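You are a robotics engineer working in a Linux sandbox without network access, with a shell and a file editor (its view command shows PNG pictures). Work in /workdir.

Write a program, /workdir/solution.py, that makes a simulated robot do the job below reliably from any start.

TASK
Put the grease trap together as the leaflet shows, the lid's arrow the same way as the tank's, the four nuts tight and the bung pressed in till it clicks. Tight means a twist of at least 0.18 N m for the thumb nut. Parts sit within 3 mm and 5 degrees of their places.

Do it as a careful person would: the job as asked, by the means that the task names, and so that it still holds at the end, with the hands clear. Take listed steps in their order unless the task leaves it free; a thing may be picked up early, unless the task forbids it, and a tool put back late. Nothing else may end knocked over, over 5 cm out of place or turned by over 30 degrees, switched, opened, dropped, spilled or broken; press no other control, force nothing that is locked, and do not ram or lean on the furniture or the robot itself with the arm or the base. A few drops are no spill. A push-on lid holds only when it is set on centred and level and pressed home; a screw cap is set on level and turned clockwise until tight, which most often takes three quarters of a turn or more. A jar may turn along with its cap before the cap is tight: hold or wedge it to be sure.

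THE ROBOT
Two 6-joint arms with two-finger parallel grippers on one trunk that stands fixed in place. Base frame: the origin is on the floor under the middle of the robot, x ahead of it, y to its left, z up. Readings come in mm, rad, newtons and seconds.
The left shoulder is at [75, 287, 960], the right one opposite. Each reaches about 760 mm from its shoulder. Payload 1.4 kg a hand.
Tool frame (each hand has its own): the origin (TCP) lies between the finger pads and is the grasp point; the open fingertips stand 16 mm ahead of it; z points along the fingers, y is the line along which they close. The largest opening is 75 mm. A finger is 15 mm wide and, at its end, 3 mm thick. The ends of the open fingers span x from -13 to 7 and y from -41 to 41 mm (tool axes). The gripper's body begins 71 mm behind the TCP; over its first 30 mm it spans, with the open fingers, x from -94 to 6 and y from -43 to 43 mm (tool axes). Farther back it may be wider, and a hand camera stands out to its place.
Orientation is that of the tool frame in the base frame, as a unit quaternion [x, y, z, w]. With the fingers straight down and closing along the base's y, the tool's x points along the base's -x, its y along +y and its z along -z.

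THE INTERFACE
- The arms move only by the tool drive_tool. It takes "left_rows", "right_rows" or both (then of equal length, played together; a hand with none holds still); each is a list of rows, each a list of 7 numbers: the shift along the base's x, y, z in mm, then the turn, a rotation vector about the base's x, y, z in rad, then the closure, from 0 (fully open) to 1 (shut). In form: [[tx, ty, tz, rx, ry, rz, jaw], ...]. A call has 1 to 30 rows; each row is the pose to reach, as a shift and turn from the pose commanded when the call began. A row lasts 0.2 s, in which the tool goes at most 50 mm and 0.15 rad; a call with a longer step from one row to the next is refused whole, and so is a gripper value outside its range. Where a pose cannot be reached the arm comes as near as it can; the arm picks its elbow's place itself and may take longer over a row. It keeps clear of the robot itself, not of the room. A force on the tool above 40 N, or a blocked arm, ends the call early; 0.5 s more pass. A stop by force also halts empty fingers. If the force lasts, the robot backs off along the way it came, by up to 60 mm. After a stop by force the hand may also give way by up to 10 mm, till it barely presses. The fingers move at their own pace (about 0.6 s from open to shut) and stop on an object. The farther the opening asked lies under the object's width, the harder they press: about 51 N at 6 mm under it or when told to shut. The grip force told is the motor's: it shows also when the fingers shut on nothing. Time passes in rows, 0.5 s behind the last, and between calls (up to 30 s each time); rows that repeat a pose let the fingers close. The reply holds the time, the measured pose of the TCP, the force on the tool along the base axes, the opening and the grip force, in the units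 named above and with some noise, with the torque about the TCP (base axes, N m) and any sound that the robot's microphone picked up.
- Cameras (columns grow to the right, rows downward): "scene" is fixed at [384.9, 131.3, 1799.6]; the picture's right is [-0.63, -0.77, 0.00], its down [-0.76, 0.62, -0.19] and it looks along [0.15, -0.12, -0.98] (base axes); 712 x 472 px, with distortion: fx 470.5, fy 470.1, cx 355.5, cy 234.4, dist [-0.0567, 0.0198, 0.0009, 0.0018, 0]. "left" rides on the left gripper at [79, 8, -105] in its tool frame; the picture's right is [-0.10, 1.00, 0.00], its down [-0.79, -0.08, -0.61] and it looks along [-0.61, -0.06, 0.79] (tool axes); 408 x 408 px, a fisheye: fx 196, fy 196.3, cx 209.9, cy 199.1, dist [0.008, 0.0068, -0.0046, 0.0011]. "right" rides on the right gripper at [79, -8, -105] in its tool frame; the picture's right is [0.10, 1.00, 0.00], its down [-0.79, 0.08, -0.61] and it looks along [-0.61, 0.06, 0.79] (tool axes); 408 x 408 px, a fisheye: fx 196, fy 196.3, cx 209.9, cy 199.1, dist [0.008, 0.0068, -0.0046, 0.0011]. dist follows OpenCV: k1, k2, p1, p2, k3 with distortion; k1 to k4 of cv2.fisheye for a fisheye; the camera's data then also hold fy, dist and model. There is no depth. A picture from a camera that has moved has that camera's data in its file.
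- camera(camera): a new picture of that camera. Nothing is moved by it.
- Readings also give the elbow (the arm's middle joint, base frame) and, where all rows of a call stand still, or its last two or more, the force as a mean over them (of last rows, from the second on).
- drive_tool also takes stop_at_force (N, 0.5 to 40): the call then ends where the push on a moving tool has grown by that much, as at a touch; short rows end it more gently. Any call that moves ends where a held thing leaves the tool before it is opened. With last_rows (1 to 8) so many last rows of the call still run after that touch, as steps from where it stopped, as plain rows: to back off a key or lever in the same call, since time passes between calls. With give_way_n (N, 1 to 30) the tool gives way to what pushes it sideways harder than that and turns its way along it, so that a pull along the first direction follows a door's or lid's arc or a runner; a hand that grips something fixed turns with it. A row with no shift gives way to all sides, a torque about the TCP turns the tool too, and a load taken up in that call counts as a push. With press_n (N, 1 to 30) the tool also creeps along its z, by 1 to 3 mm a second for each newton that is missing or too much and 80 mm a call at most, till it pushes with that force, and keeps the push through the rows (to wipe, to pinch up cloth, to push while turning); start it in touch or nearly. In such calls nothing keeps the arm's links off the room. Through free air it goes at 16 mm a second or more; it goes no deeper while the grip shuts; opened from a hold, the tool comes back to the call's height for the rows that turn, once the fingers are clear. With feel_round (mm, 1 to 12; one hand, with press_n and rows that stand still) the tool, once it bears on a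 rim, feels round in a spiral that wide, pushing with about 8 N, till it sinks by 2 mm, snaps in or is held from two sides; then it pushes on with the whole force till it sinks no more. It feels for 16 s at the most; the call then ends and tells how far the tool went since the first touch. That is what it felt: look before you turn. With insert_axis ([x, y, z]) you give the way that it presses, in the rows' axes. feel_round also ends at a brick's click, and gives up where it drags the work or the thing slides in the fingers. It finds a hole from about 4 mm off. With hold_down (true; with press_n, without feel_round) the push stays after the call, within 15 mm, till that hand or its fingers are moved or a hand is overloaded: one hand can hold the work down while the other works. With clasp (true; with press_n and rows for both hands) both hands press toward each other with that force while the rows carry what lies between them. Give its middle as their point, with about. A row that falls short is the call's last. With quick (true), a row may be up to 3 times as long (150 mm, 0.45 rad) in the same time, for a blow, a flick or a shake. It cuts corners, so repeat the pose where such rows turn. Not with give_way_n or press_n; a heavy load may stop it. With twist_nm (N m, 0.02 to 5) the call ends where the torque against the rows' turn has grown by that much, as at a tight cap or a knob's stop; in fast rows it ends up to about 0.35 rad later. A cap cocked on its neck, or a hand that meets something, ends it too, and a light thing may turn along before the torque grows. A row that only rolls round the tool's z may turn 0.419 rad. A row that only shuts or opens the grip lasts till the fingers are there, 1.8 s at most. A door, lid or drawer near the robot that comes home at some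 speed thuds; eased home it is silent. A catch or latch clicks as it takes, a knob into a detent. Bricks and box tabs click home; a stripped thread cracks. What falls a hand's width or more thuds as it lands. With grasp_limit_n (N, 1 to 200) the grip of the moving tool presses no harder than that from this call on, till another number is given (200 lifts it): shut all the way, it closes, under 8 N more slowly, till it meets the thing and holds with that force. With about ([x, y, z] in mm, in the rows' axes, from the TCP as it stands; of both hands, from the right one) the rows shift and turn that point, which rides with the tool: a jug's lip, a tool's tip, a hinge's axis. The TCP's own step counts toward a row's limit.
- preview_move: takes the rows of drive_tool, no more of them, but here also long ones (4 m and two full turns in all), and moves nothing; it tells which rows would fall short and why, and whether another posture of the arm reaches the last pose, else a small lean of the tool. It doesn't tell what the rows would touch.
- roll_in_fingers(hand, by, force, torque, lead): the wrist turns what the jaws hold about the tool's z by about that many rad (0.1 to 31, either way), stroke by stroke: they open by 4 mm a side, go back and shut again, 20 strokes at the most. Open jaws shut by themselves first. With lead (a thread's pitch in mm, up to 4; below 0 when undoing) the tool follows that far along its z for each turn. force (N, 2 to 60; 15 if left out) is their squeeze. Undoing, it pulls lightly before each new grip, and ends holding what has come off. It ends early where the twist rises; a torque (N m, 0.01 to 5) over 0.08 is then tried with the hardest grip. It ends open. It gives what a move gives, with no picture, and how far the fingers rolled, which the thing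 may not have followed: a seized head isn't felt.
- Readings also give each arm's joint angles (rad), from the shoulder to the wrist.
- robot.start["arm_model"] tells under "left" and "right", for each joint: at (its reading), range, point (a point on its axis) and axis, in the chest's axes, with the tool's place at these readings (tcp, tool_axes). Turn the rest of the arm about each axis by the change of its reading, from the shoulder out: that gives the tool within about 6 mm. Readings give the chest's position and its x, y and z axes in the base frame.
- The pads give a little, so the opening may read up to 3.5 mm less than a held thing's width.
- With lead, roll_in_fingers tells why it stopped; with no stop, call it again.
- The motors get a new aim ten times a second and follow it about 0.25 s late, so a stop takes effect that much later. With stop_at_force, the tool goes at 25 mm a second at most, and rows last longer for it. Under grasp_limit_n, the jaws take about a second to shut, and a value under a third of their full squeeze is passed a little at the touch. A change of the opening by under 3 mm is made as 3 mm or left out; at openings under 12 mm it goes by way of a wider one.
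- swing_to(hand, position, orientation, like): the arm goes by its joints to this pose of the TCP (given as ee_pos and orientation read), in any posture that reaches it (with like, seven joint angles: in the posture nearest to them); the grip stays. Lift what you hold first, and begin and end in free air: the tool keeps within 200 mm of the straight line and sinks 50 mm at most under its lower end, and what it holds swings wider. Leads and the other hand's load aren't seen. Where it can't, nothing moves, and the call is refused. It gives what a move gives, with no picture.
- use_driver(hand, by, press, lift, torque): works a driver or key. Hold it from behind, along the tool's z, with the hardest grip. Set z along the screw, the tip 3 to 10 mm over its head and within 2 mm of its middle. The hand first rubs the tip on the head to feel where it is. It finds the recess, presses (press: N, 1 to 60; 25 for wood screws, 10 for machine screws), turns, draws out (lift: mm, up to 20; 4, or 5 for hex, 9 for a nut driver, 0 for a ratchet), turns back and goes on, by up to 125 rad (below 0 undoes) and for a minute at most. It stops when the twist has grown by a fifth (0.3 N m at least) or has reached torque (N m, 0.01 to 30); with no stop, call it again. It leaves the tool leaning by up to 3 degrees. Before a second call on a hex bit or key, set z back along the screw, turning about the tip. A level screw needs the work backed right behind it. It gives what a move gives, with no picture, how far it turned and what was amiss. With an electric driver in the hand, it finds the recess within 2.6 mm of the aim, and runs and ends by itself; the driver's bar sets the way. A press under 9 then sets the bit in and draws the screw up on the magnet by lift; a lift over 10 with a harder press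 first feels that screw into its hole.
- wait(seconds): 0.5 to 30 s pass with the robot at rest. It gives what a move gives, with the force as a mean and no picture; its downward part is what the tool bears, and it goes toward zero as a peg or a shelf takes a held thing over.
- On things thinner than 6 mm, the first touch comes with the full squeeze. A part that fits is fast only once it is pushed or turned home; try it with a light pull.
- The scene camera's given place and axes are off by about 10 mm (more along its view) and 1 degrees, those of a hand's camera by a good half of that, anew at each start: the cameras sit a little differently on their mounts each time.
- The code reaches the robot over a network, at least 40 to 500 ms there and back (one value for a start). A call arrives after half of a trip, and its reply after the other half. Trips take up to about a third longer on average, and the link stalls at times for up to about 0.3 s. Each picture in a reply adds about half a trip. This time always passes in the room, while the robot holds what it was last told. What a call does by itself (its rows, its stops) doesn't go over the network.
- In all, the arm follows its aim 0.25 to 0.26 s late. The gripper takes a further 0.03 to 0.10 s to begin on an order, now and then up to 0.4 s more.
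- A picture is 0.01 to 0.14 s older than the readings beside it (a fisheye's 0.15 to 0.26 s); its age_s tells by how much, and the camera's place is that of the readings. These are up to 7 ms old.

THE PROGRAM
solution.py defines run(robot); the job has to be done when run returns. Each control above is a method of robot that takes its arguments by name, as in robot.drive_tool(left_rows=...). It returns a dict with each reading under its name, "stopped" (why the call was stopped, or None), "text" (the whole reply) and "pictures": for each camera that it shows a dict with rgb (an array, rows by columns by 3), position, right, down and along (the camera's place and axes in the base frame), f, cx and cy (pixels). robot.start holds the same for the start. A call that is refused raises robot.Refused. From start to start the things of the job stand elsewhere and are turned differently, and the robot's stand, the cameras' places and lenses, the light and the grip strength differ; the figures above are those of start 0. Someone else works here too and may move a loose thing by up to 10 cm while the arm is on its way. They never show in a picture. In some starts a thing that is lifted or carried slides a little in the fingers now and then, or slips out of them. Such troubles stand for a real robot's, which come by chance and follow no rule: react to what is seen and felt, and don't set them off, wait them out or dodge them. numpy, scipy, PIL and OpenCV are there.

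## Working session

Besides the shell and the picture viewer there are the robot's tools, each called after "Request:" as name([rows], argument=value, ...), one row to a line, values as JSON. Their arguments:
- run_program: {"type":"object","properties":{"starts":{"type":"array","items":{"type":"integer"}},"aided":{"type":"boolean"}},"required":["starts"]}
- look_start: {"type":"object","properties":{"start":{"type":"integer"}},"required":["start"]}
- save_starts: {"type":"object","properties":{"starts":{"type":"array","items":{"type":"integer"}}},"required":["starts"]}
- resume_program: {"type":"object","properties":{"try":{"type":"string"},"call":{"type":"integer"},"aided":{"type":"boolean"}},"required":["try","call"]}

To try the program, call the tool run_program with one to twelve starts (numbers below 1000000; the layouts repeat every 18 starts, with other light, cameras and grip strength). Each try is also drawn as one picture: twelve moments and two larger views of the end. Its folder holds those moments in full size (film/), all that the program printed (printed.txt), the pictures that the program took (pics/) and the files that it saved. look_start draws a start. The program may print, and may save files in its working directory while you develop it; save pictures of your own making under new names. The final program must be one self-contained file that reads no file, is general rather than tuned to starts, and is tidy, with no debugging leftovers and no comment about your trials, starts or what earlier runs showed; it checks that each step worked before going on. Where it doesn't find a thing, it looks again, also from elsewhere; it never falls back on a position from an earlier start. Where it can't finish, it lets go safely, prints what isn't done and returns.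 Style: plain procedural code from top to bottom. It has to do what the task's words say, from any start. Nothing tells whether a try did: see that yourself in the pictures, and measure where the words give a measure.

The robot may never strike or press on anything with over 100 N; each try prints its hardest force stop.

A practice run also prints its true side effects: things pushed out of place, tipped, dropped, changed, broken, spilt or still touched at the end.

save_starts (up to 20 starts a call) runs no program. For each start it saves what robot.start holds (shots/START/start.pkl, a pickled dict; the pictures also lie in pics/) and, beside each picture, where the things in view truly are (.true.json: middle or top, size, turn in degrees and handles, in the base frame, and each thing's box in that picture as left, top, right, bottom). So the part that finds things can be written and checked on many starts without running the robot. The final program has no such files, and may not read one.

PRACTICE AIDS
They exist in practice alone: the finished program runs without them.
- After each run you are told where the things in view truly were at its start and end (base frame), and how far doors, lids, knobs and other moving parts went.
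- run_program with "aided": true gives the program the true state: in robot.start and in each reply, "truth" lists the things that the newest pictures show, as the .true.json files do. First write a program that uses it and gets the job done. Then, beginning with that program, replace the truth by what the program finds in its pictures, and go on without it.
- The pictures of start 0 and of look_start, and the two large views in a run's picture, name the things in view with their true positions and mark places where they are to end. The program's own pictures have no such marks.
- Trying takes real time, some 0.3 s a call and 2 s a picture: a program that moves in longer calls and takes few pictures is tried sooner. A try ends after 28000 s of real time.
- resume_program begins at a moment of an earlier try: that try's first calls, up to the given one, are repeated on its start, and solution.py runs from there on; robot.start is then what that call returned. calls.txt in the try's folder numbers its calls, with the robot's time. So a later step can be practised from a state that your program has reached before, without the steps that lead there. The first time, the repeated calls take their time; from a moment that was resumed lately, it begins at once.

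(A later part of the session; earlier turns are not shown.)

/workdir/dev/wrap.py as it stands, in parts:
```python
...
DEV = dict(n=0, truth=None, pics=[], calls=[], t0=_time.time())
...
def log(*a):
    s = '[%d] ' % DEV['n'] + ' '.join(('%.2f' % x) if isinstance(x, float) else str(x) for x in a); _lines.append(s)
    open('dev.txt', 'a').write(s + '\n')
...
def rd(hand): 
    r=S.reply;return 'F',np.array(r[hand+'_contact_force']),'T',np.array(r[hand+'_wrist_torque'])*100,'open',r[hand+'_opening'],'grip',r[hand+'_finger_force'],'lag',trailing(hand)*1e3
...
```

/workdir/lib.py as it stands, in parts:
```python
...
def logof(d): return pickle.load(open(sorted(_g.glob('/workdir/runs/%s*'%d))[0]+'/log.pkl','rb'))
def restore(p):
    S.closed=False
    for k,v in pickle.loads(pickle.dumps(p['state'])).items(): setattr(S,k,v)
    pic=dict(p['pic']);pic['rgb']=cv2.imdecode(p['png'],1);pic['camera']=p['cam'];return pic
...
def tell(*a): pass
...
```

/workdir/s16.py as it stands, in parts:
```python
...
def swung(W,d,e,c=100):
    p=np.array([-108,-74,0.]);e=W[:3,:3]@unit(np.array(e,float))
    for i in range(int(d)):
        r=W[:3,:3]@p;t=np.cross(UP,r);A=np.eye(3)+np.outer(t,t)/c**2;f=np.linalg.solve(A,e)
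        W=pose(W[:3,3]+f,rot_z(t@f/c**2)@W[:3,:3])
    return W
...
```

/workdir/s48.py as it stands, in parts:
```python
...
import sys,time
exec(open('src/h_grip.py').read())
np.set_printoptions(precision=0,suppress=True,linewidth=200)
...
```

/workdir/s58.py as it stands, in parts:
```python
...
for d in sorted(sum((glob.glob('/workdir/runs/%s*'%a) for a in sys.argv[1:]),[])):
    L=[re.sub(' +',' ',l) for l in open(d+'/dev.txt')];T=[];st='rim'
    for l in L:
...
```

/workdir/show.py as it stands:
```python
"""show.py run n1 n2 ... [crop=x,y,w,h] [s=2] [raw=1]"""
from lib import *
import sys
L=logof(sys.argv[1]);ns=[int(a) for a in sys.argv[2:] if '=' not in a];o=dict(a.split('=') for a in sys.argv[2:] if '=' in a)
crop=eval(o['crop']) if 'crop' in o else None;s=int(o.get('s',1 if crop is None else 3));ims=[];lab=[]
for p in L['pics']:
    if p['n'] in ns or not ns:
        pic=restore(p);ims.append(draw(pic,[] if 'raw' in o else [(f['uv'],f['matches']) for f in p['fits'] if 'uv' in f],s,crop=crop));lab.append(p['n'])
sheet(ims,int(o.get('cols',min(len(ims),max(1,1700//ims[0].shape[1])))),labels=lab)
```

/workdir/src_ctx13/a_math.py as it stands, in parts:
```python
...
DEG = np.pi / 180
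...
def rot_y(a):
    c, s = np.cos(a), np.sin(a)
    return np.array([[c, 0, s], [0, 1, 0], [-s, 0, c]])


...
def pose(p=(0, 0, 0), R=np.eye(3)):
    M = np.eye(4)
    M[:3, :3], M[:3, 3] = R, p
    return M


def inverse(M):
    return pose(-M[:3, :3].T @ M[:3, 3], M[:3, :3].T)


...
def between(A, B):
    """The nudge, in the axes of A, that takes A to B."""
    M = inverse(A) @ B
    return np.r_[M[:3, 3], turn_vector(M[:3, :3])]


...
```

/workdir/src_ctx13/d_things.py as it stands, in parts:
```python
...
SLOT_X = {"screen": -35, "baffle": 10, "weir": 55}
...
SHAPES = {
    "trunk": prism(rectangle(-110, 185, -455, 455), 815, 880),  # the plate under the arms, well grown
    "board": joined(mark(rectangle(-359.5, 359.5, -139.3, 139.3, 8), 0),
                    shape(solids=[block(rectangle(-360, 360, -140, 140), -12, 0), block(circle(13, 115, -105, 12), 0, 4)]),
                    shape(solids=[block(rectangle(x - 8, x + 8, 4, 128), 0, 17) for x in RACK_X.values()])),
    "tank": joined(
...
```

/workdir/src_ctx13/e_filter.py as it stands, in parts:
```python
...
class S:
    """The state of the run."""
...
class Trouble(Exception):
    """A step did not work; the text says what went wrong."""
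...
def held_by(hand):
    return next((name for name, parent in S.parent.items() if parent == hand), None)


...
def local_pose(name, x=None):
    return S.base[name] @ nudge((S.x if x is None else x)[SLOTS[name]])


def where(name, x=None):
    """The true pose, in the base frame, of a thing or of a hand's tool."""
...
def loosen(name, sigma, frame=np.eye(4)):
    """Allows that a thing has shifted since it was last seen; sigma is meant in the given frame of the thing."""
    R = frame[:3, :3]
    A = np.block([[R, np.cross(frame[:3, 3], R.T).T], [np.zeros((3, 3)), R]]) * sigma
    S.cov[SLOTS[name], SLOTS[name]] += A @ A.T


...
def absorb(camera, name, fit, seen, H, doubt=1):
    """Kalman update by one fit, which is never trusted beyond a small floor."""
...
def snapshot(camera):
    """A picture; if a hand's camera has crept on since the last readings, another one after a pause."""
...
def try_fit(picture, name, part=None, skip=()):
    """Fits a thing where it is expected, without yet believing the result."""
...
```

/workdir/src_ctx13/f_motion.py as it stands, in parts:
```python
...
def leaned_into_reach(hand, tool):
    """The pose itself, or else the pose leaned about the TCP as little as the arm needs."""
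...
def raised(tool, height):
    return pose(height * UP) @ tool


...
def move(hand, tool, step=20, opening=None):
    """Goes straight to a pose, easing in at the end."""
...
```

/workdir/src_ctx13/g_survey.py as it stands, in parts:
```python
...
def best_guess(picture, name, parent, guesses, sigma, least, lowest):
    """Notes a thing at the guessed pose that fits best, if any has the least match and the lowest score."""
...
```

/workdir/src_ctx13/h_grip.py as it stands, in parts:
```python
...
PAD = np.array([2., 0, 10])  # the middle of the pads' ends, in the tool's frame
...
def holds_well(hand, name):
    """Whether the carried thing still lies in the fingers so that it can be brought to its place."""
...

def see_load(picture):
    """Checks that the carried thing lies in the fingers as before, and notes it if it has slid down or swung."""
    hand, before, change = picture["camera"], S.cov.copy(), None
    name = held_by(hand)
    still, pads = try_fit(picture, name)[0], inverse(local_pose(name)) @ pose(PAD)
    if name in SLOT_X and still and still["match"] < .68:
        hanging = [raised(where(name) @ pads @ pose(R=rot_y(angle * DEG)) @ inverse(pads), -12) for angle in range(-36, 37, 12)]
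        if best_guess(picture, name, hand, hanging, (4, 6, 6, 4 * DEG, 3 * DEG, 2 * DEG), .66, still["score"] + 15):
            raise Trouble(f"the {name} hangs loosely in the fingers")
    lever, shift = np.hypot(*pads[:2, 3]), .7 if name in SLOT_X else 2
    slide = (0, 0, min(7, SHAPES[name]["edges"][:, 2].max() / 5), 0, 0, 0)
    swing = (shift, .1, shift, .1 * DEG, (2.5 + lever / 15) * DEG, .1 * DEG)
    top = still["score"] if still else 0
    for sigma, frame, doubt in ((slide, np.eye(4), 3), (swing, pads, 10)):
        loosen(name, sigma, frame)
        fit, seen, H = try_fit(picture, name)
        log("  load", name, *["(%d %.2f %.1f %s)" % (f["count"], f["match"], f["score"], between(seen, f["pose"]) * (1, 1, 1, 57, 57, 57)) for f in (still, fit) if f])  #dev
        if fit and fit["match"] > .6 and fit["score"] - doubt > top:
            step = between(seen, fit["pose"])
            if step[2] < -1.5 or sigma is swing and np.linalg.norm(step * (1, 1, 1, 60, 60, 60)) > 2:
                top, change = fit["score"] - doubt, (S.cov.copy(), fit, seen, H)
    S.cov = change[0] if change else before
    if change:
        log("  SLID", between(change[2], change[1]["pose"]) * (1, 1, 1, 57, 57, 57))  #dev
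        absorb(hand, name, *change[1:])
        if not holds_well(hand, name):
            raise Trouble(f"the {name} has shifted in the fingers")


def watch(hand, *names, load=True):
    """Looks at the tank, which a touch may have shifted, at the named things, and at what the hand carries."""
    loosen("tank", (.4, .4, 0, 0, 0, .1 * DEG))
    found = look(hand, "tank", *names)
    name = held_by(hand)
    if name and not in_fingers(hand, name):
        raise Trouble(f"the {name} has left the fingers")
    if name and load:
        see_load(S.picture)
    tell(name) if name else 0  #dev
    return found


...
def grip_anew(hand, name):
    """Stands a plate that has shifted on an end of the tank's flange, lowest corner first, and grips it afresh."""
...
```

```bash
cd /workdir && python3 - <<'E'
from lib import *
for run,a,b in (('060_start177',46,60),('060_start187',37,52)):
    L=logof(run)
    for p in L['pics']:
        if a<=p['n']<=b:
            restore(p)
            t=[t for t in p['truth'] if 'screen' in t['name']]
            tk=[t for t in p['truth'] if 'tank' in t['name']]
            print(run,p['n'],p['cam'],S.parent['screen'],[(x['centre'],x['yaw'],x.get('tilt')) for x in t], (where('screen')@pose((0,0,45)))[:3,3].round(1), where('left')[:3,3].round(1))
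E
python3 show.py 060_start187 41 43 46 50 s=2 cols=2 raw=1
```

```text
060_start177 47 left left [([528.0, 280.0, 922.0], -46.0, 1)] [529.  294.2 910.6] [492.6 259.1 960.4]
060_start177 50 left tank [([526.0, 280.0, 910.0], -46.0, 4)] [529.4 295.1 912. ] [489.  260.9 945.7]
060_start177 54 left tank [([526.0, 280.0, 910.0], -46.0, 3)] [531.8 297.8 911.9] [494.2 265.5 948.3]
060_start177 60 left board [([487.0, 330.0, 817.0], 101.0, 89)] [533.6 299.9 797.6] [ 494.1  300.4 1012.2]
060_start187 38 left left [([534.0, 318.0, 926.0], -43.0, 0)] [532.3 317.3 909.7] [507.3 289.7 963.7]
060_start187 41 left tank [([529.0, 316.0, 910.0], -44.0, 5)] [531.5 316.9 910.8] [501.6 289.3 940.2]
060_start187 46 left tank [([529.0, 316.0, 910.0], -44.0, 5)] [530.9 316.9 910.5] [502.9 291.3 949. ]
```

View /workdir/v/a.png

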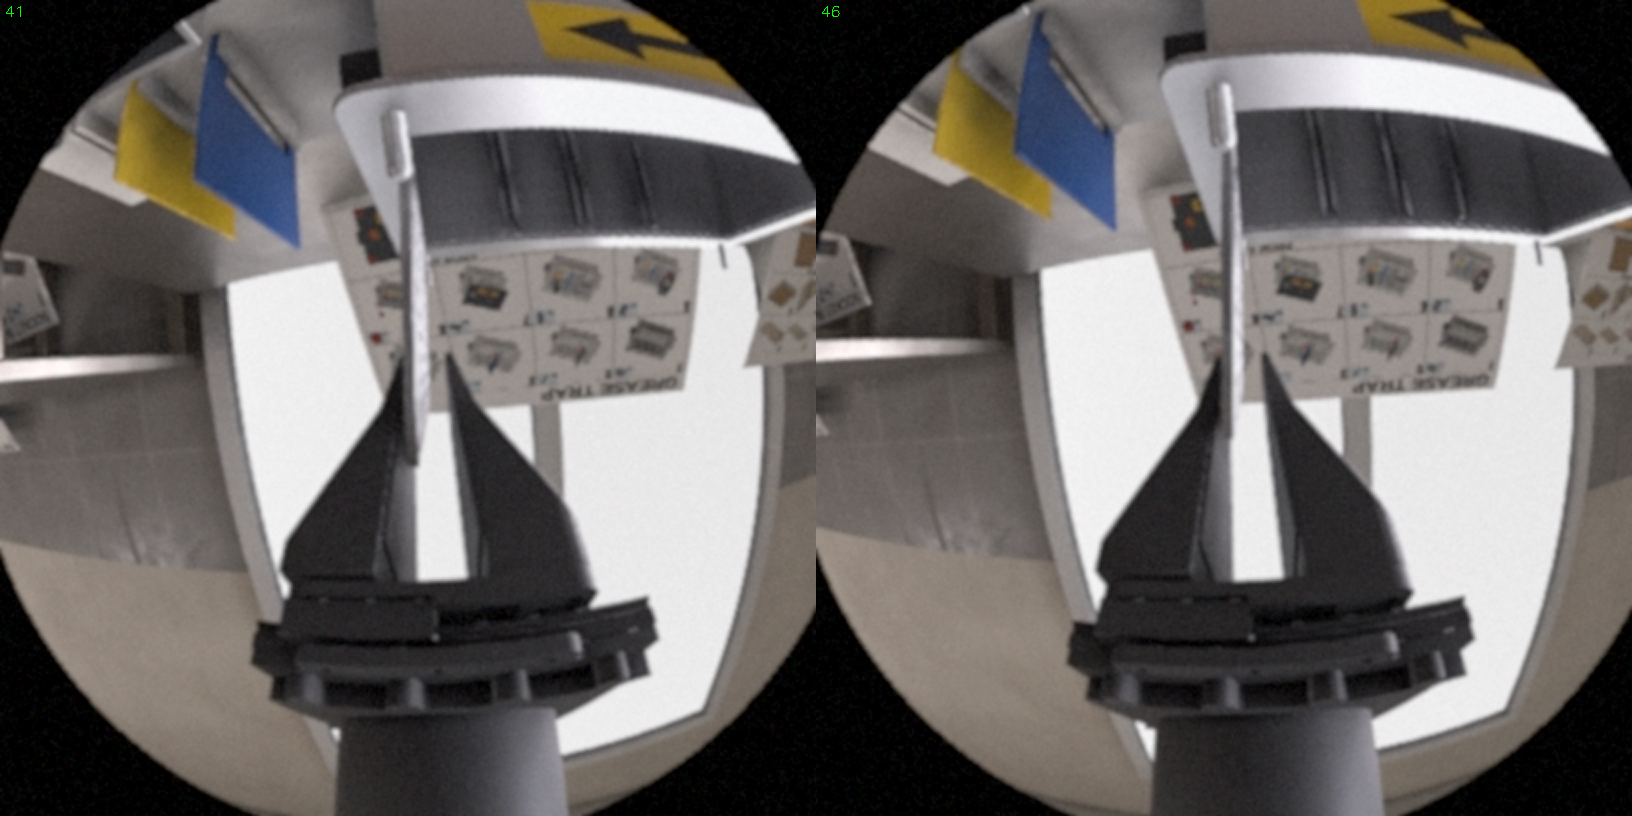

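```bash
cd /workdir && ls runs/060_start187* | head -30; ls runs/060_start187*/film; sed -n 44,52p runs/060_start187*/calls.txt | cut -c1-300; grep -v "^\[" runs/060_start187*/printed.txt | tail -20 | cut -c1-400; grep -l "grip_anew\|has shifted" runs/*/printed.txt | head -40
```

```text
calls.txt
ck_0.pkl
ck_115.pkl
ck_116.pkl
ck_21.pkl
ck_25.pkl
ck_49.pkl
ck_61.pkl
ck_73.pkl
ck_74.pkl
ck_87.pkl
ck_88.pkl
ck_98.pkl
dev.txt
film
film.png
log.pkl
pics
printed.txt
solution.py
00_0s.png
01_22s.png
02_40s.png
03_52s.png
04_63s.png
05_77s.png
06_99s.png
07_116s.png
08_131s.png
09_146s.png
10_177s.png
11_191s.png
44 63.2 s drive_tool
45 64.1 s drive_tool
46 64.3 s camera
47 66.1 s drive_tool
48 68.0 s drive_tool
49 69.9 s drive_tool
50 71.4 s drive_tool
51 73.9 s drive_tool
52 77.0 s drive_tool
screen: the screen has shifted in the fingers
screen: the left arm was stopped: stopped in row 3 (left hand): the held thing left the tool; the commanded pose is now the measured one
screen: the screen was not where it was thought to be
screen: the screen is not in the fingers
screen: the screen is not in the fingers
screen: the screen was not where it was thought to be
screen: the screen is not in the fingers
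EXC SystemExit()
runs/038_start14/printed.txt
runs/038_start6/printed.txt
runs/039_start122/printed.txt
runs/054_start140/printed.txt
runs/058_start149/printed.txt
runs/060_start177/printed.txt
runs/060_start187/printed.txt
```

```bash
cd /workdir && for f in runs/0[3-6]*/dev.txt; do grep -H "TROUBLE.*\(left the tool\|has shifted\|hangs\|has left the fingers\)" $f | sed 's/runs\///; s/\/dev.txt//; s/the commanded.*//; s/the left arm was stopped: //;s/the right arm was stopped: //' | cut -c1-150; done | tail -50; echo; grep -H "SLID" runs/05[2-9]*/dev.txt runs/060*/dev.txt | wc -l
```

```text
034_start1:[144] TROUBLE strainer the strainer has left the fingers
037_start0:[496] TROUBLE far left nut stopped in row 14 (left hand): the held thing left the tool; 
037_start0:[876] TROUBLE near right nut stopped in row 12 (right hand): the held thing left the tool; 
038_start14:[225] TROUBLE lid the lid has shifted in the fingers
038_start6:[972] TROUBLE bung the bung has shifted in the fingers
038_start6:[1004] TROUBLE bung the bung has shifted in the fingers
038_start6:[1057] TROUBLE bung the bung has shifted in the fingers
039_start122:[239] TROUBLE lid the lid has shifted in the fingers
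049_start137:[338] TROUBLE lid stopped in row 24 (left hand): the held thing left the tool; 
054_start140:[28] TROUBLE screen the screen has shifted in the fingers
057_start140:[79] TROUBLE screen the screen hangs loosely in the fingers
058_start149:[270] TROUBLE pipe the pipe has shifted in the fingers
059_start173:[239] TROUBLE lid stopped in row 6 (left hand): the held thing left the tool; 
060_start177:[39] TROUBLE screen the screen has shifted in the fingers
060_start177:[56] TROUBLE screen stopped in row 6 (left hand): the held thing left the tool; 
060_start185:[274] TROUBLE lid stopped in row 10 (left hand): the held thing left the tool; 
060_start187:[25] TROUBLE screen the screen has shifted in the fingers
060_start187:[49] TROUBLE screen stopped in row 3 (left hand): the held thing left the tool; 

24
```

```bash
cd /workdir && cat build.py; ls dev; cat dev/stop.py dev/held.py dev/full.py; cat src/z*.py dev/base.py 2>/dev/null | head -150
```

```text
"""build.py final | build.py dev/x.py [run call]"""
import sys,glob,base64,zlib
src=''.join(open(f).read() for f in sorted(glob.glob('/workdir/src/[a-z]_*.py')))
if sys.argv[1]=='final':
    src=''.join(l for l in src.splitlines(True) if not l.rstrip().endswith('#dev'))
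else:
    src+=open('/workdir/dev/wrap.py').read()+open(sys.argv[1]).read()
    if len(sys.argv)>2:
        d=sorted(glob.glob('/workdir/runs/%s*'%sys.argv[2]))[0];print(d)
        src+='\nRESUME=(%d,%r)\n'%(int(sys.argv[3]),base64.b64encode(zlib.compress(open(d+'/ck_%s.pkl'%sys.argv[3],'rb').read())).decode())
    src+='\nrun=_dev_run(run)\n'
open('/workdir/solution.py','w').write(src);compile(src,'s','exec')
b1.py
common.py
full.py
held.py
l1.py
l2.py
leaf.py
n1.py
n2.py
n3.py
n4.py
n5.py
n6.py
p1.py
retight.py
stop.py
t1.py
wrap.py
x1.py
x2.py
DEV['troubles']=3; DEV['stop']='done screen'
DEV['troubles']=4; DEV['stop']='done screen'
_take0=take
def take(name,styles,goal,rise):
    if not DEV.get('took'):
        DEV['took']=1; S.errand=(goal,rise); return S.parent[name]
    return _take0(name,styles,goal,rise)
DEV['troubles']=7
```

```bash
cd /workdir && cat dev/wrap.py
```

```text
# ================================================================ development harness (not in the final program)
import pickle as _pk, time as _time, copy as _copy, traceback as _tb, base64 as _b64, zlib as _zl
np.set_printoptions(precision=1, suppress=True, linewidth=220)
DEV = dict(n=0, truth=None, pics=[], calls=[], t0=_time.time())
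def _state(): return _copy.deepcopy({k: v for k, v in vars(S).items() if not k.startswith('__') and k not in ('robot', 'picture', 'reply')})
class _Proxy:
    def __init__(s, r): s.r = r; s.start = r.start; s.Refused = r.Refused
    def __getattr__(s, name):
        f = getattr(s.r, name)
        def call(**k):
            out = f(**k); DEV['n'] += 1
            if out.get('truth') and name == 'camera': DEV['truth'] = out['truth']
            if name == 'camera':
                DEV['pics'].append(dict(n=DEV['n'], cam=k['camera'], pic={a: b for a, b in out['pictures'][k['camera']].items() if a != 'rgb'}, png=cv2.imencode('.png', out['pictures'][k['camera']]['rgb'])[1], state=_state(), truth=out.get('truth'), fits=[], note=DEV.get('note')))
            else:
                DEV['calls'].append(dict(n=DEV['n'], name=name, k=k, out={a: b for a, b in out.items() if a not in ('pictures', 'truth')}, note=DEV.get('note')))
                for l in out['text'].split('\n'):
                    if not any(l.startswith(p) for p in ('stops so far', 'time_s', 'left_', 'right_', 'chest', 'left joints allow', 'right joints allow')) and l.strip(): log('!!', l[:260])
            return out
        return call
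_lines = []
def log(*a):
    s = '[%d] ' % DEV['n'] + ' '.join(('%.2f' % x) if isinstance(x, float) else str(x) for x in a); _lines.append(s)
    open('dev.txt', 'a').write(s + '\n')
_tf0 = try_fit
def try_fit(picture, name, *a, **k):
    fit, seen, H = _tf0(picture, name, *a, **k)
    if DEV['pics']: DEV['pics'][-1]['fits'].append(dict(name=name, seen=seen, **({k: fit[k] for k in ('pose', 'match', 'count', 'matches', 'information', 'score')} | {'uv': fit['samples']['uv']} if fit else {})))
    return fit, seen, H
_see0 = see
def see(picture, name, *a, **k):
    before = inverse(camera_at(picture['camera'])) @ where(name)
    r = _see0(picture, name, *a, **k)
    f = DEV['pics'][-1]['fits'][-1] if DEV['pics'] and DEV['pics'][-1]['fits'] else {}
    log('  see', picture['camera'], name, r, *((f['count'], float(f['match'])) if 'count' in f else ()), between(before, inverse(camera_at(picture['camera'])) @ where(name)) * [1, 1, 1, 57.3, 57.3, 57.3])
    return r
_TN = dict(tank='tank', screen='screen', baffle='baffle', weir='weir', strainer='strainer', pipe='pipe', lid='lid', bung='bung', nut='nut')
_HH = dict(tank=66, screen=45, baffle=46, weir=36, strainer=46, pipe=40, lid=16, bung=12.5, nut=9)
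def truth_of(name):
    key = name.split()[0]; c = [t for t in DEV['truth'] or [] if key in t['name'] and 'leaflet' not in t['name']]
    if not c: return None
    p = apply(where(name), (0, 0, _HH[key]))
    return min(c, key=lambda t: np.linalg.norm(np.array(t['centre']) - p))
def tell(name):
    """truth and belief, both in the tank's frame"""
    t, k = truth_of(name), truth_of('tank') or DEV.get('tank')
    if t is None or k is None: return log('  truth', name, 'not shown')
    DEV['tank'] = k; W = pose(k['centre'][:2] + [752], rot_z(k['yaw'] * DEG)); M = inverse(where('tank')) @ where(name)
    log('  truth', name, apply(inverse(W), t['centre']) - (0, 0, _HH[name.split()[0]]), 'yaw', t['yaw'] - k['yaw'], 'tilt', t['tilt'], '| belief', apply(M, (0, 0, _HH[name.split()[0]])) - (0, 0, _HH[name.split()[0]]), 'yaw %.1f tilt %.1f' % (heading(M[:3, 0]) / DEG, np.arccos(min(M[2, 2], 1)) / DEG))
def checkpoint(label):
    DEV['note'] = label; log('== ' + label, 't=%.0f real=%.0f' % (S.reply['time_s'], _time.time() - DEV['t0']))
    _pk.dump(_state(), open('ck_%d.pkl' % DEV['n'], 'wb'))
RESUME = None
def resumed(robot):
    if RESUME is None: return False
    for k, v in _pk.loads(_zl.decompress(_b64.b64decode(RESUME[1]))).items(): setattr(S, k, v)
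    S.robot = robot; DEV['n'] = RESUME[0]; take_reply(robot.wait(seconds=.5)); return True
def _dev_run(main):
    def run(robot):
        robot = _Proxy(robot); DEV['truth'] = robot.start.get('truth')
        try: main(robot)
        except BaseException as e:
            log('EXC', _tb.format_exc()[-1500:]); print('EXC', repr(e))
        log('end real=%.0f' % (_time.time() - DEV['t0']))
        _pk.dump(dict(pics=DEV['pics'], calls=DEV['calls']), open('log.pkl', 'wb'))
    return run
def rd(hand): 
    r=S.reply;return 'F',np.array(r[hand+'_contact_force']),'T',np.array(r[hand+'_wrist_torque'])*100,'open',r[hand+'_opening'],'grip',r[hand+'_finger_force'],'lag',trailing(hand)*1e3
def rel(name,to='tank'):
    M=inverse(where(to))@where(name);return M[:3,3],'tilt',np.arctan2(M[:2,2],M[2,2])/DEG
_att0=attempt
def attempt(what,*a):
    S.step=what; r=_att0(what,*a)
    if DEV.get('stop')==what: raise SystemExit
    return r
_ck0=checkpoint
def checkpoint(label):
    S.done=label.startswith('done '); _ck0(label)
    DEV['nt']=DEV.get('nt',0)+label.startswith('trouble')
    if DEV.get('stop')==label or DEV['nt']>=DEV.get('troubles',99): raise SystemExit
def resumed_at(robot,steps):
    if not resumed(robot): return 0
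    return [s[0] for s in steps].index(S.step)+S.done
_begin0=begin
def begin(robot): return _begin0(robot) if RESUME is None else None
_res0=resumed
def resumed(robot):
    r=_res0(robot)
    if r and not hasattr(S,'closed'):
        S.closed=S.parent['lid']=='tank' and S.step!='lid'
        if S.closed: put('lid','tank',where('tank')@GOAL['lid'],np.zeros(6))
    if r and not hasattr(S,'jaws'):
        S.jaws=dict(JAWS); S.first_axes={k:where('board')[:3,:3] for k in S.drawn_from}
    return r
def trace(name):
    hand=S.parent[name]; c=apply(inverse(where('tank')@GOAL[name])@where(name),[(0,-60.8,0),(0,60.8,0)])+(0,0,18)
    log('  trace',c.ravel(),*rd(hand)[:2])
    if DEV.get('trace'): S.robot.camera(camera=hand); tell(name)
```

```bash
cd /workdir && python3 - <<'E'
from sub import sub
s=open('src/h_grip.py').read()
a=s.index('def see_load(picture):'); b=s.index('def watch(hand')
new='''def load_change(picture, name):
    """If the carried thing seems to have slid down or swung: the step, the spread that allows for it, and the fit."""
    before, change = S.cov.copy(), None
    still, pads = try_fit(picture, name)[0], inverse(local_pose(name)) @ pose(PAD)
    if name in SLOT_X and still and still["match"] < .68:
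        swings = [pads @ pose(R=rot_y(angle * DEG)) @ inverse(pads) for angle in range(-36, 37, 12)]
        if best_guess(picture, name, S.parent[name], [raised(where(name) @ swing, -12) for swing in swings],
                      (4, 6, 6, 4 * DEG, 3 * DEG, 2 * DEG), .66, still["score"] + 15):
            raise Trouble(f"the {name} hangs loosely in the fingers")
    lever, shift = np.hypot(*pads[:2, 3]), .7 if name in SLOT_X else 2
    slide = (0, 0, min(7, SHAPES[name]["edges"][:, 2].max() / 5), 0, 0, 0)
    swing = (shift, .1, shift, .1 * DEG, (2.5 + lever / 15) * DEG, .1 * DEG)
    top = still["score"] if still else 0
    for sigma, frame, doubt in ((slide, np.eye(4), 3), (swing, pads, 10)):
        loosen(name, sigma, frame)
        fit, seen, H = try_fit(picture, name)
        log("  load", name, *["(%d %.2f %.1f %s)" % (f["count"], f["match"], f["score"], between(seen, f["pose"]) * (1, 1, 1, 57, 57, 57)) for f in (still, fit) if f])  #dev
        if fit and fit["match"] > .6 and fit["score"] - doubt > top:
            step = between(seen, fit["pose"]) * (1, 1, 1, 60, 60, 60)
            if step[2] < -1.5 or sigma is swing and np.linalg.norm(step) > 2:
                top, change = fit["score"] - doubt, (step, S.cov.copy(), fit, seen, H)
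    S.cov = before
    return change


def see_load(picture):
    """Checks that the carried thing lies in the fingers as before, and notes it if it has slid down or swung.

    A slot in line with a plate makes the plate seem longer, so a plate that seems shifted is looked at from aside."""
    hand = picture["camera"]
    name, tool = held_by(hand), where(hand)
    change = load_change(picture, name)
    if change and name in SLOT_X:
        for aside in (11, -11):
            log("  SEEMS", change[0])  #dev
            move(hand, leaned_into_reach(hand, raised(tool @ pose((0, aside, 0)), 8)), 7)
            first, change = change, load_change(snapshot(hand), name)
            if not change or np.linalg.norm(change[0] - first[0]) < 3:
                break
    if change:
        log("  SLID", change[0])  #dev
        S.cov = change[1]
        absorb(hand, name, *change[2:])
        tell(name)  #dev
        if not holds_well(hand, name):
            raise Trouble(f"the {name} has shifted in the fingers")


'''
open('src/h_grip.py','w').write(s[:a]+new+s[b:])
E
cat > dev/regrip.py <<'E'
DEV['troubles']=3; DEV['stop']='screen'
_take0=take
def take(name,styles,goal,rise):
    hand=_take0(name,styles,goal,rise)
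    if not DEV.get('took'):
        DEV['took']=1
        for k in range(2):
            grip_anew(hand,name)
            log('REGRIPPED',k,*rd(hand))
            S.robot.camera(camera=hand);tell(name)
            move(hand,raised(where(hand),20),7)
            S.robot.camera(camera=hand);tell(name)
    return hand
E
python3 build.py dev/regrip.py
```

```text
(no output)
```

Request:
run_program(starts=[177,187,179,182], aided=true)

```text
start 177: the program ran to its end; ended at 106 s after 94 calls; force stops 0; side effects: none; picture: runs/061_start177/film.png
truly, at the start (base frame, mm): grease trap tank middle [451.0, 365.0, 818.0], turned -46.0 degrees; perforated screen middle [670.0, 173.0, 797.0], turned -46.0 degrees; arched baffle middle [601.0, 245.0, 798.0], turned -46.0 degrees; low weir middle [636.0, 209.0, 788.0], turned -46.0 degrees; crumb strainer middle [517.0, 129.0, 798.0], turned 44.0 degrees; outlet pipe middle [594.0, 50.0, 792.0], turned -46.0 degrees; trap lid middle [239.0, 524.0, 768.0], turned 44.0 degrees; thumb nut middle [259.0, 352.0, 761.0], turned -46.0 degrees; thumb nut middle [300.0, 309.0, 761.0], turned -46.0 degrees; thumb nut middle [342.0, 266.0, 761.0], turned -46.0 degrees; thumb nut middle [384.0, 223.0, 761.0], turned -46.0 degrees; inspection bung middle [426.0, 180.0, 765.0], turned -46.0 degrees; white parts board middle [421.0, 336.0, 754.0], turned -46.0 degrees
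truly, at the end (base frame, mm): grease trap tank middle [451.0, 365.0, 818.0], turned -46.0 degrees; perforated screen middle [427.0, 390.0, 815.0], turned -46.0 degrees; arched baffle middle [601.0, 245.0, 798.0], turned -46.0 degrees; low weir middle [636.0, 209.0, 788.0], turned -46.0 degrees; crumb strainer middle [517.0, 129.0, 798.0], turned 44.0 degrees; outlet pipe middle [594.0, 50.0, 792.0], turned -46.0 degrees; trap lid middle [239.0, 523.0, 768.0], turned 44.0 degrees; thumb nut middle [259.0, 352.0, 761.0], turned -46.0 degrees; thumb nut middle [300.0, 309.0, 761.0], turned -46.0 degrees; thumb nut middle [342.0, 266.0, 761.0], turned -46.0 degrees; thumb nut middle [384.0, 223.0, 761.0], turned -46.0 degrees; inspection bung middle [426.0, 180.0, 765.0], turned -46.0 degrees; white parts board middle [421.0, 336.0, 754.0], turned -46.0 degrees; grease trap leaflet middle [753.0, 574.0, 873.0], turned -55.0 degrees; tart middle [200.0, 741.0, 754.0], turned -168.0 degrees
EXC SystemExit()

start 187: the program ran to its end; ended at 203 s after 158 calls; force stops 0; side effects: none; picture: runs/061_start187/film.png
truly, at the start (base frame, mm): grease trap tank middle [451.0, 395.0, 818.0], turned -43.0 degrees; perforated screen middle [679.0, 215.0, 797.0], turned -43.0 degrees; arched baffle middle [606.0, 283.0, 798.0], turned -43.0 degrees; low weir middle [643.0, 249.0, 788.0], turned -43.0 degrees; crumb strainer middle [528.0, 163.0, 798.0], turned 47.0 degrees; outlet pipe middle [609.0, 88.0, 792.0], turned -43.0 degrees; trap lid middle [230.0, 543.0, 768.0], turned 47.0 degrees; thumb nut middle [259.0, 372.0, 761.0], turned -43.0 degrees; thumb nut middle [303.0, 332.0, 761.0], turned -43.0 degrees; thumb nut middle [347.0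, 291.0, 761.0], turned -43.0 degrees; thumb nut middle [391.0, 250.0, 761.0], turned -43.0 degrees; inspection bung middle [435.0, 209.0, 765.0], turned -43.0 degrees; white parts board middle [422.0, 364.0, 754.0], turned -43.0 degrees; tart middle [200.0, 741.0, 754.0], turned -168.0 degrees; grease trap leaflet middle [651.0, 618.0, 873.0], turned -32.0 degrees
truly, at the end (base frame, mm): grease trap tank middle [451.0, 395.0, 818.0], turned -43.0 degrees; perforated screen middle [425.0, 418.0, 815.0], turned -43.0 degrees; arched baffle middle [606.0, 283.0, 798.0], turned -43.0 degrees; low weir middle [643.0, 249.0, 788.0], turned -43.0 degrees; crumb strainer middle [528.0, 163.0, 798.0], turned 47.0 degrees; outlet pipe middle [609.0, 88.0, 792.0], turned -43.0 degrees; trap lid middle [230.0, 543.0, 768.0], turned 47.0 degrees; thumb nut middle [259.0, 372.0, 761.0], turned -43.0 degrees; thumb nut middle [303.0, 331.0, 761.0], turned -43.0 degrees; thumb nut middle [347.0, 291.0, 761.0], turned -43.0 degrees; thumb nut middle [391.0, 250.0, 761.0], turned -43.0 degrees; inspection bung middle [435.0, 209.0, 765.0], turned -43.0 degrees; white parts board middle [422.0, 364.0, 754.0], turned -43.0 degrees; grease trap leaflet middle [651.0, 618.0, 873.0], turned -32.0 degrees; tart middle [200.0, 741.0, 754.0], turned -168.0 degrees; tart middle [260.0, 801.0, 754.0], turned -54.0 degrees
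screen: the screen does not enter its slot
screen: the screen does not enter its slot
EXC SystemExit()

start 179: the program ran to its end; ended at 134 s after 105 calls; force stops 0; side effects: none; picture: runs/061_start179/film.png
truly, at the start (base frame, mm): grease trap tank middle [450.0, 365.0, 818.0], turned -42.0 degrees; perforated screen middle [682.0, 190.0, 797.0], turned -42.0 degrees; arched baffle middle [608.0, 256.0, 798.0], turned -42.0 degrees; low weir middle [645.0, 223.0, 788.0], turned -42.0 degrees; crumb strainer middle [533.0, 134.0, 798.0], turned 48.0 degrees; outlet pipe middle [615.0, 61.0, 792.0], turned -42.0 degrees; trap lid middle [226.0, 507.0, 768.0], turned 48.0 degrees; thumb nut middle [259.0, 338.0, 761.0], turned -42.0 degrees; thumb nut middle [303.0, 298.0, 761.0], turned -42.0 degrees; thumb nut middle [348.0, 258.0, 761.0], turned -42.0 degrees; thumb nut middle [393.0, 218.0, 761.0], turned -42.0 degrees; inspection bung middle [438.0, 178.0, 765.0], turned -42.0 degrees; white parts board middle [422.0, 333.0, 754.0], turned -42.0 degrees
truly, at the end (base frame, mm): grease trap tank middle [450.0, 365.0, 818.0], turned -42.0 degrees; perforated screen middle [423.0, 387.0, 815.0], turned -42.0 degrees; arched baffle middle [608.0, 256.0, 798.0], turned -42.0 degrees; low weir middle [645.0, 223.0, 788.0], turned -42.0 degrees; crumb strainer middle [533.0, 134.0, 798.0], turned 48.0 degrees; outlet pipe middle [615.0, 61.0, 792.0], turned -42.0 degrees; trap lid middle [226.0, 507.0, 768.0], turned 48.0 degrees; thumb nut middle [259.0, 338.0, 761.0], turned -42.0 degrees; thumb nut middle [303.0, 298.0, 761.0], turned -42.0 degrees; thumb nut middle [348.0, 258.0, 761.0], turned -42.0 degrees;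 thumb nut middle [393.0, 218.0, 761.0], turned -42.0 degrees; inspection bung middle [438.0, 178.0, 765.0], turned -42.0 degrees; white parts board middle [422.0, 333.0, 754.0], turned -42.0 degrees; grease trap leaflet middle [715.0, 499.0, 873.0], turned -52.0 degrees; tart middle [200.0, 741.0, 754.0], turned -168.0 degrees
EXC SystemExit()

start 182: the program ran to its end; ended at 143 s after 135 calls; force stops 0; side effects: none; picture: runs/061_start182/film.png
truly, at the start (base frame, mm): grease trap tank middle [470.0, 382.0, 818.0], turned -41.0 degrees; perforated screen middle [703.0, 208.0, 797.0], turned -41.0 degrees; arched baffle middle [628.0, 275.0, 798.0], turned -41.0 degrees; low weir middle [666.0, 241.0, 788.0], turned -41.0 degrees; crumb strainer middle [554.0, 152.0, 798.0], turned 49.0 degrees; outlet pipe middle [637.0, 79.0, 792.0], turned -41.0 degrees; trap lid middle [246.0, 524.0, 768.0], turned 49.0 degrees; thumb nut middle [279.0, 354.0, 761.0], turned -41.0 degrees; thumb nut middle [324.0, 315.0, 761.0], turned -41.0 degrees; thumb nut middle [369.0, 275.0, 761.0], turned -41.0 degrees; thumb nut middle [414.0, 235.0, 761.0], turned -41.0 degrees; inspection bung middle [459.0, 196.0, 765.0], turned -41.0 degrees; white parts board middle [442.0, 351.0, 754.0], turned -41.0 degrees; grease trap leaflet middle [545.0, 650.0, 873.0], turned -48.0 degrees
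truly, at the end (base frame, mm): grease trap tank middle [470.0, 382.0, 818.0], turned -41.0 degrees; perforated screen middle [538.0, 341.0, 825.0], turned -41.0 degrees; arched baffle middle [628.0, 275.0, 798.0], turned -41.0 degrees; low weir middle [666.0, 241.0, 788.0], turned -41.0 degrees; crumb strainer middle [554.0, 152.0, 798.0], turned 49.0 degrees; outlet pipe middle [637.0, 79.0, 792.0], turned -41.0 degrees; trap lid middle [246.0, 524.0, 768.0], turned 49.0 degrees; thumb nut middle [414.0, 235.0, 761.0], turned -41.0 degrees; inspection bung middle [459.0, 196.0, 765.0], turned -41.0 degrees; white parts board middle [442.0, 351.0, 754.0], turned -41.0 degrees; grease trap leaflet middle [545.0, 650.0, 873.0], turned -48.0 degrees
screen: the screen hangs loosely in the fingers
screen: the screen hangs loosely in the fingers
screen: the screen is not in the fingers
EXC SystemExit()
```

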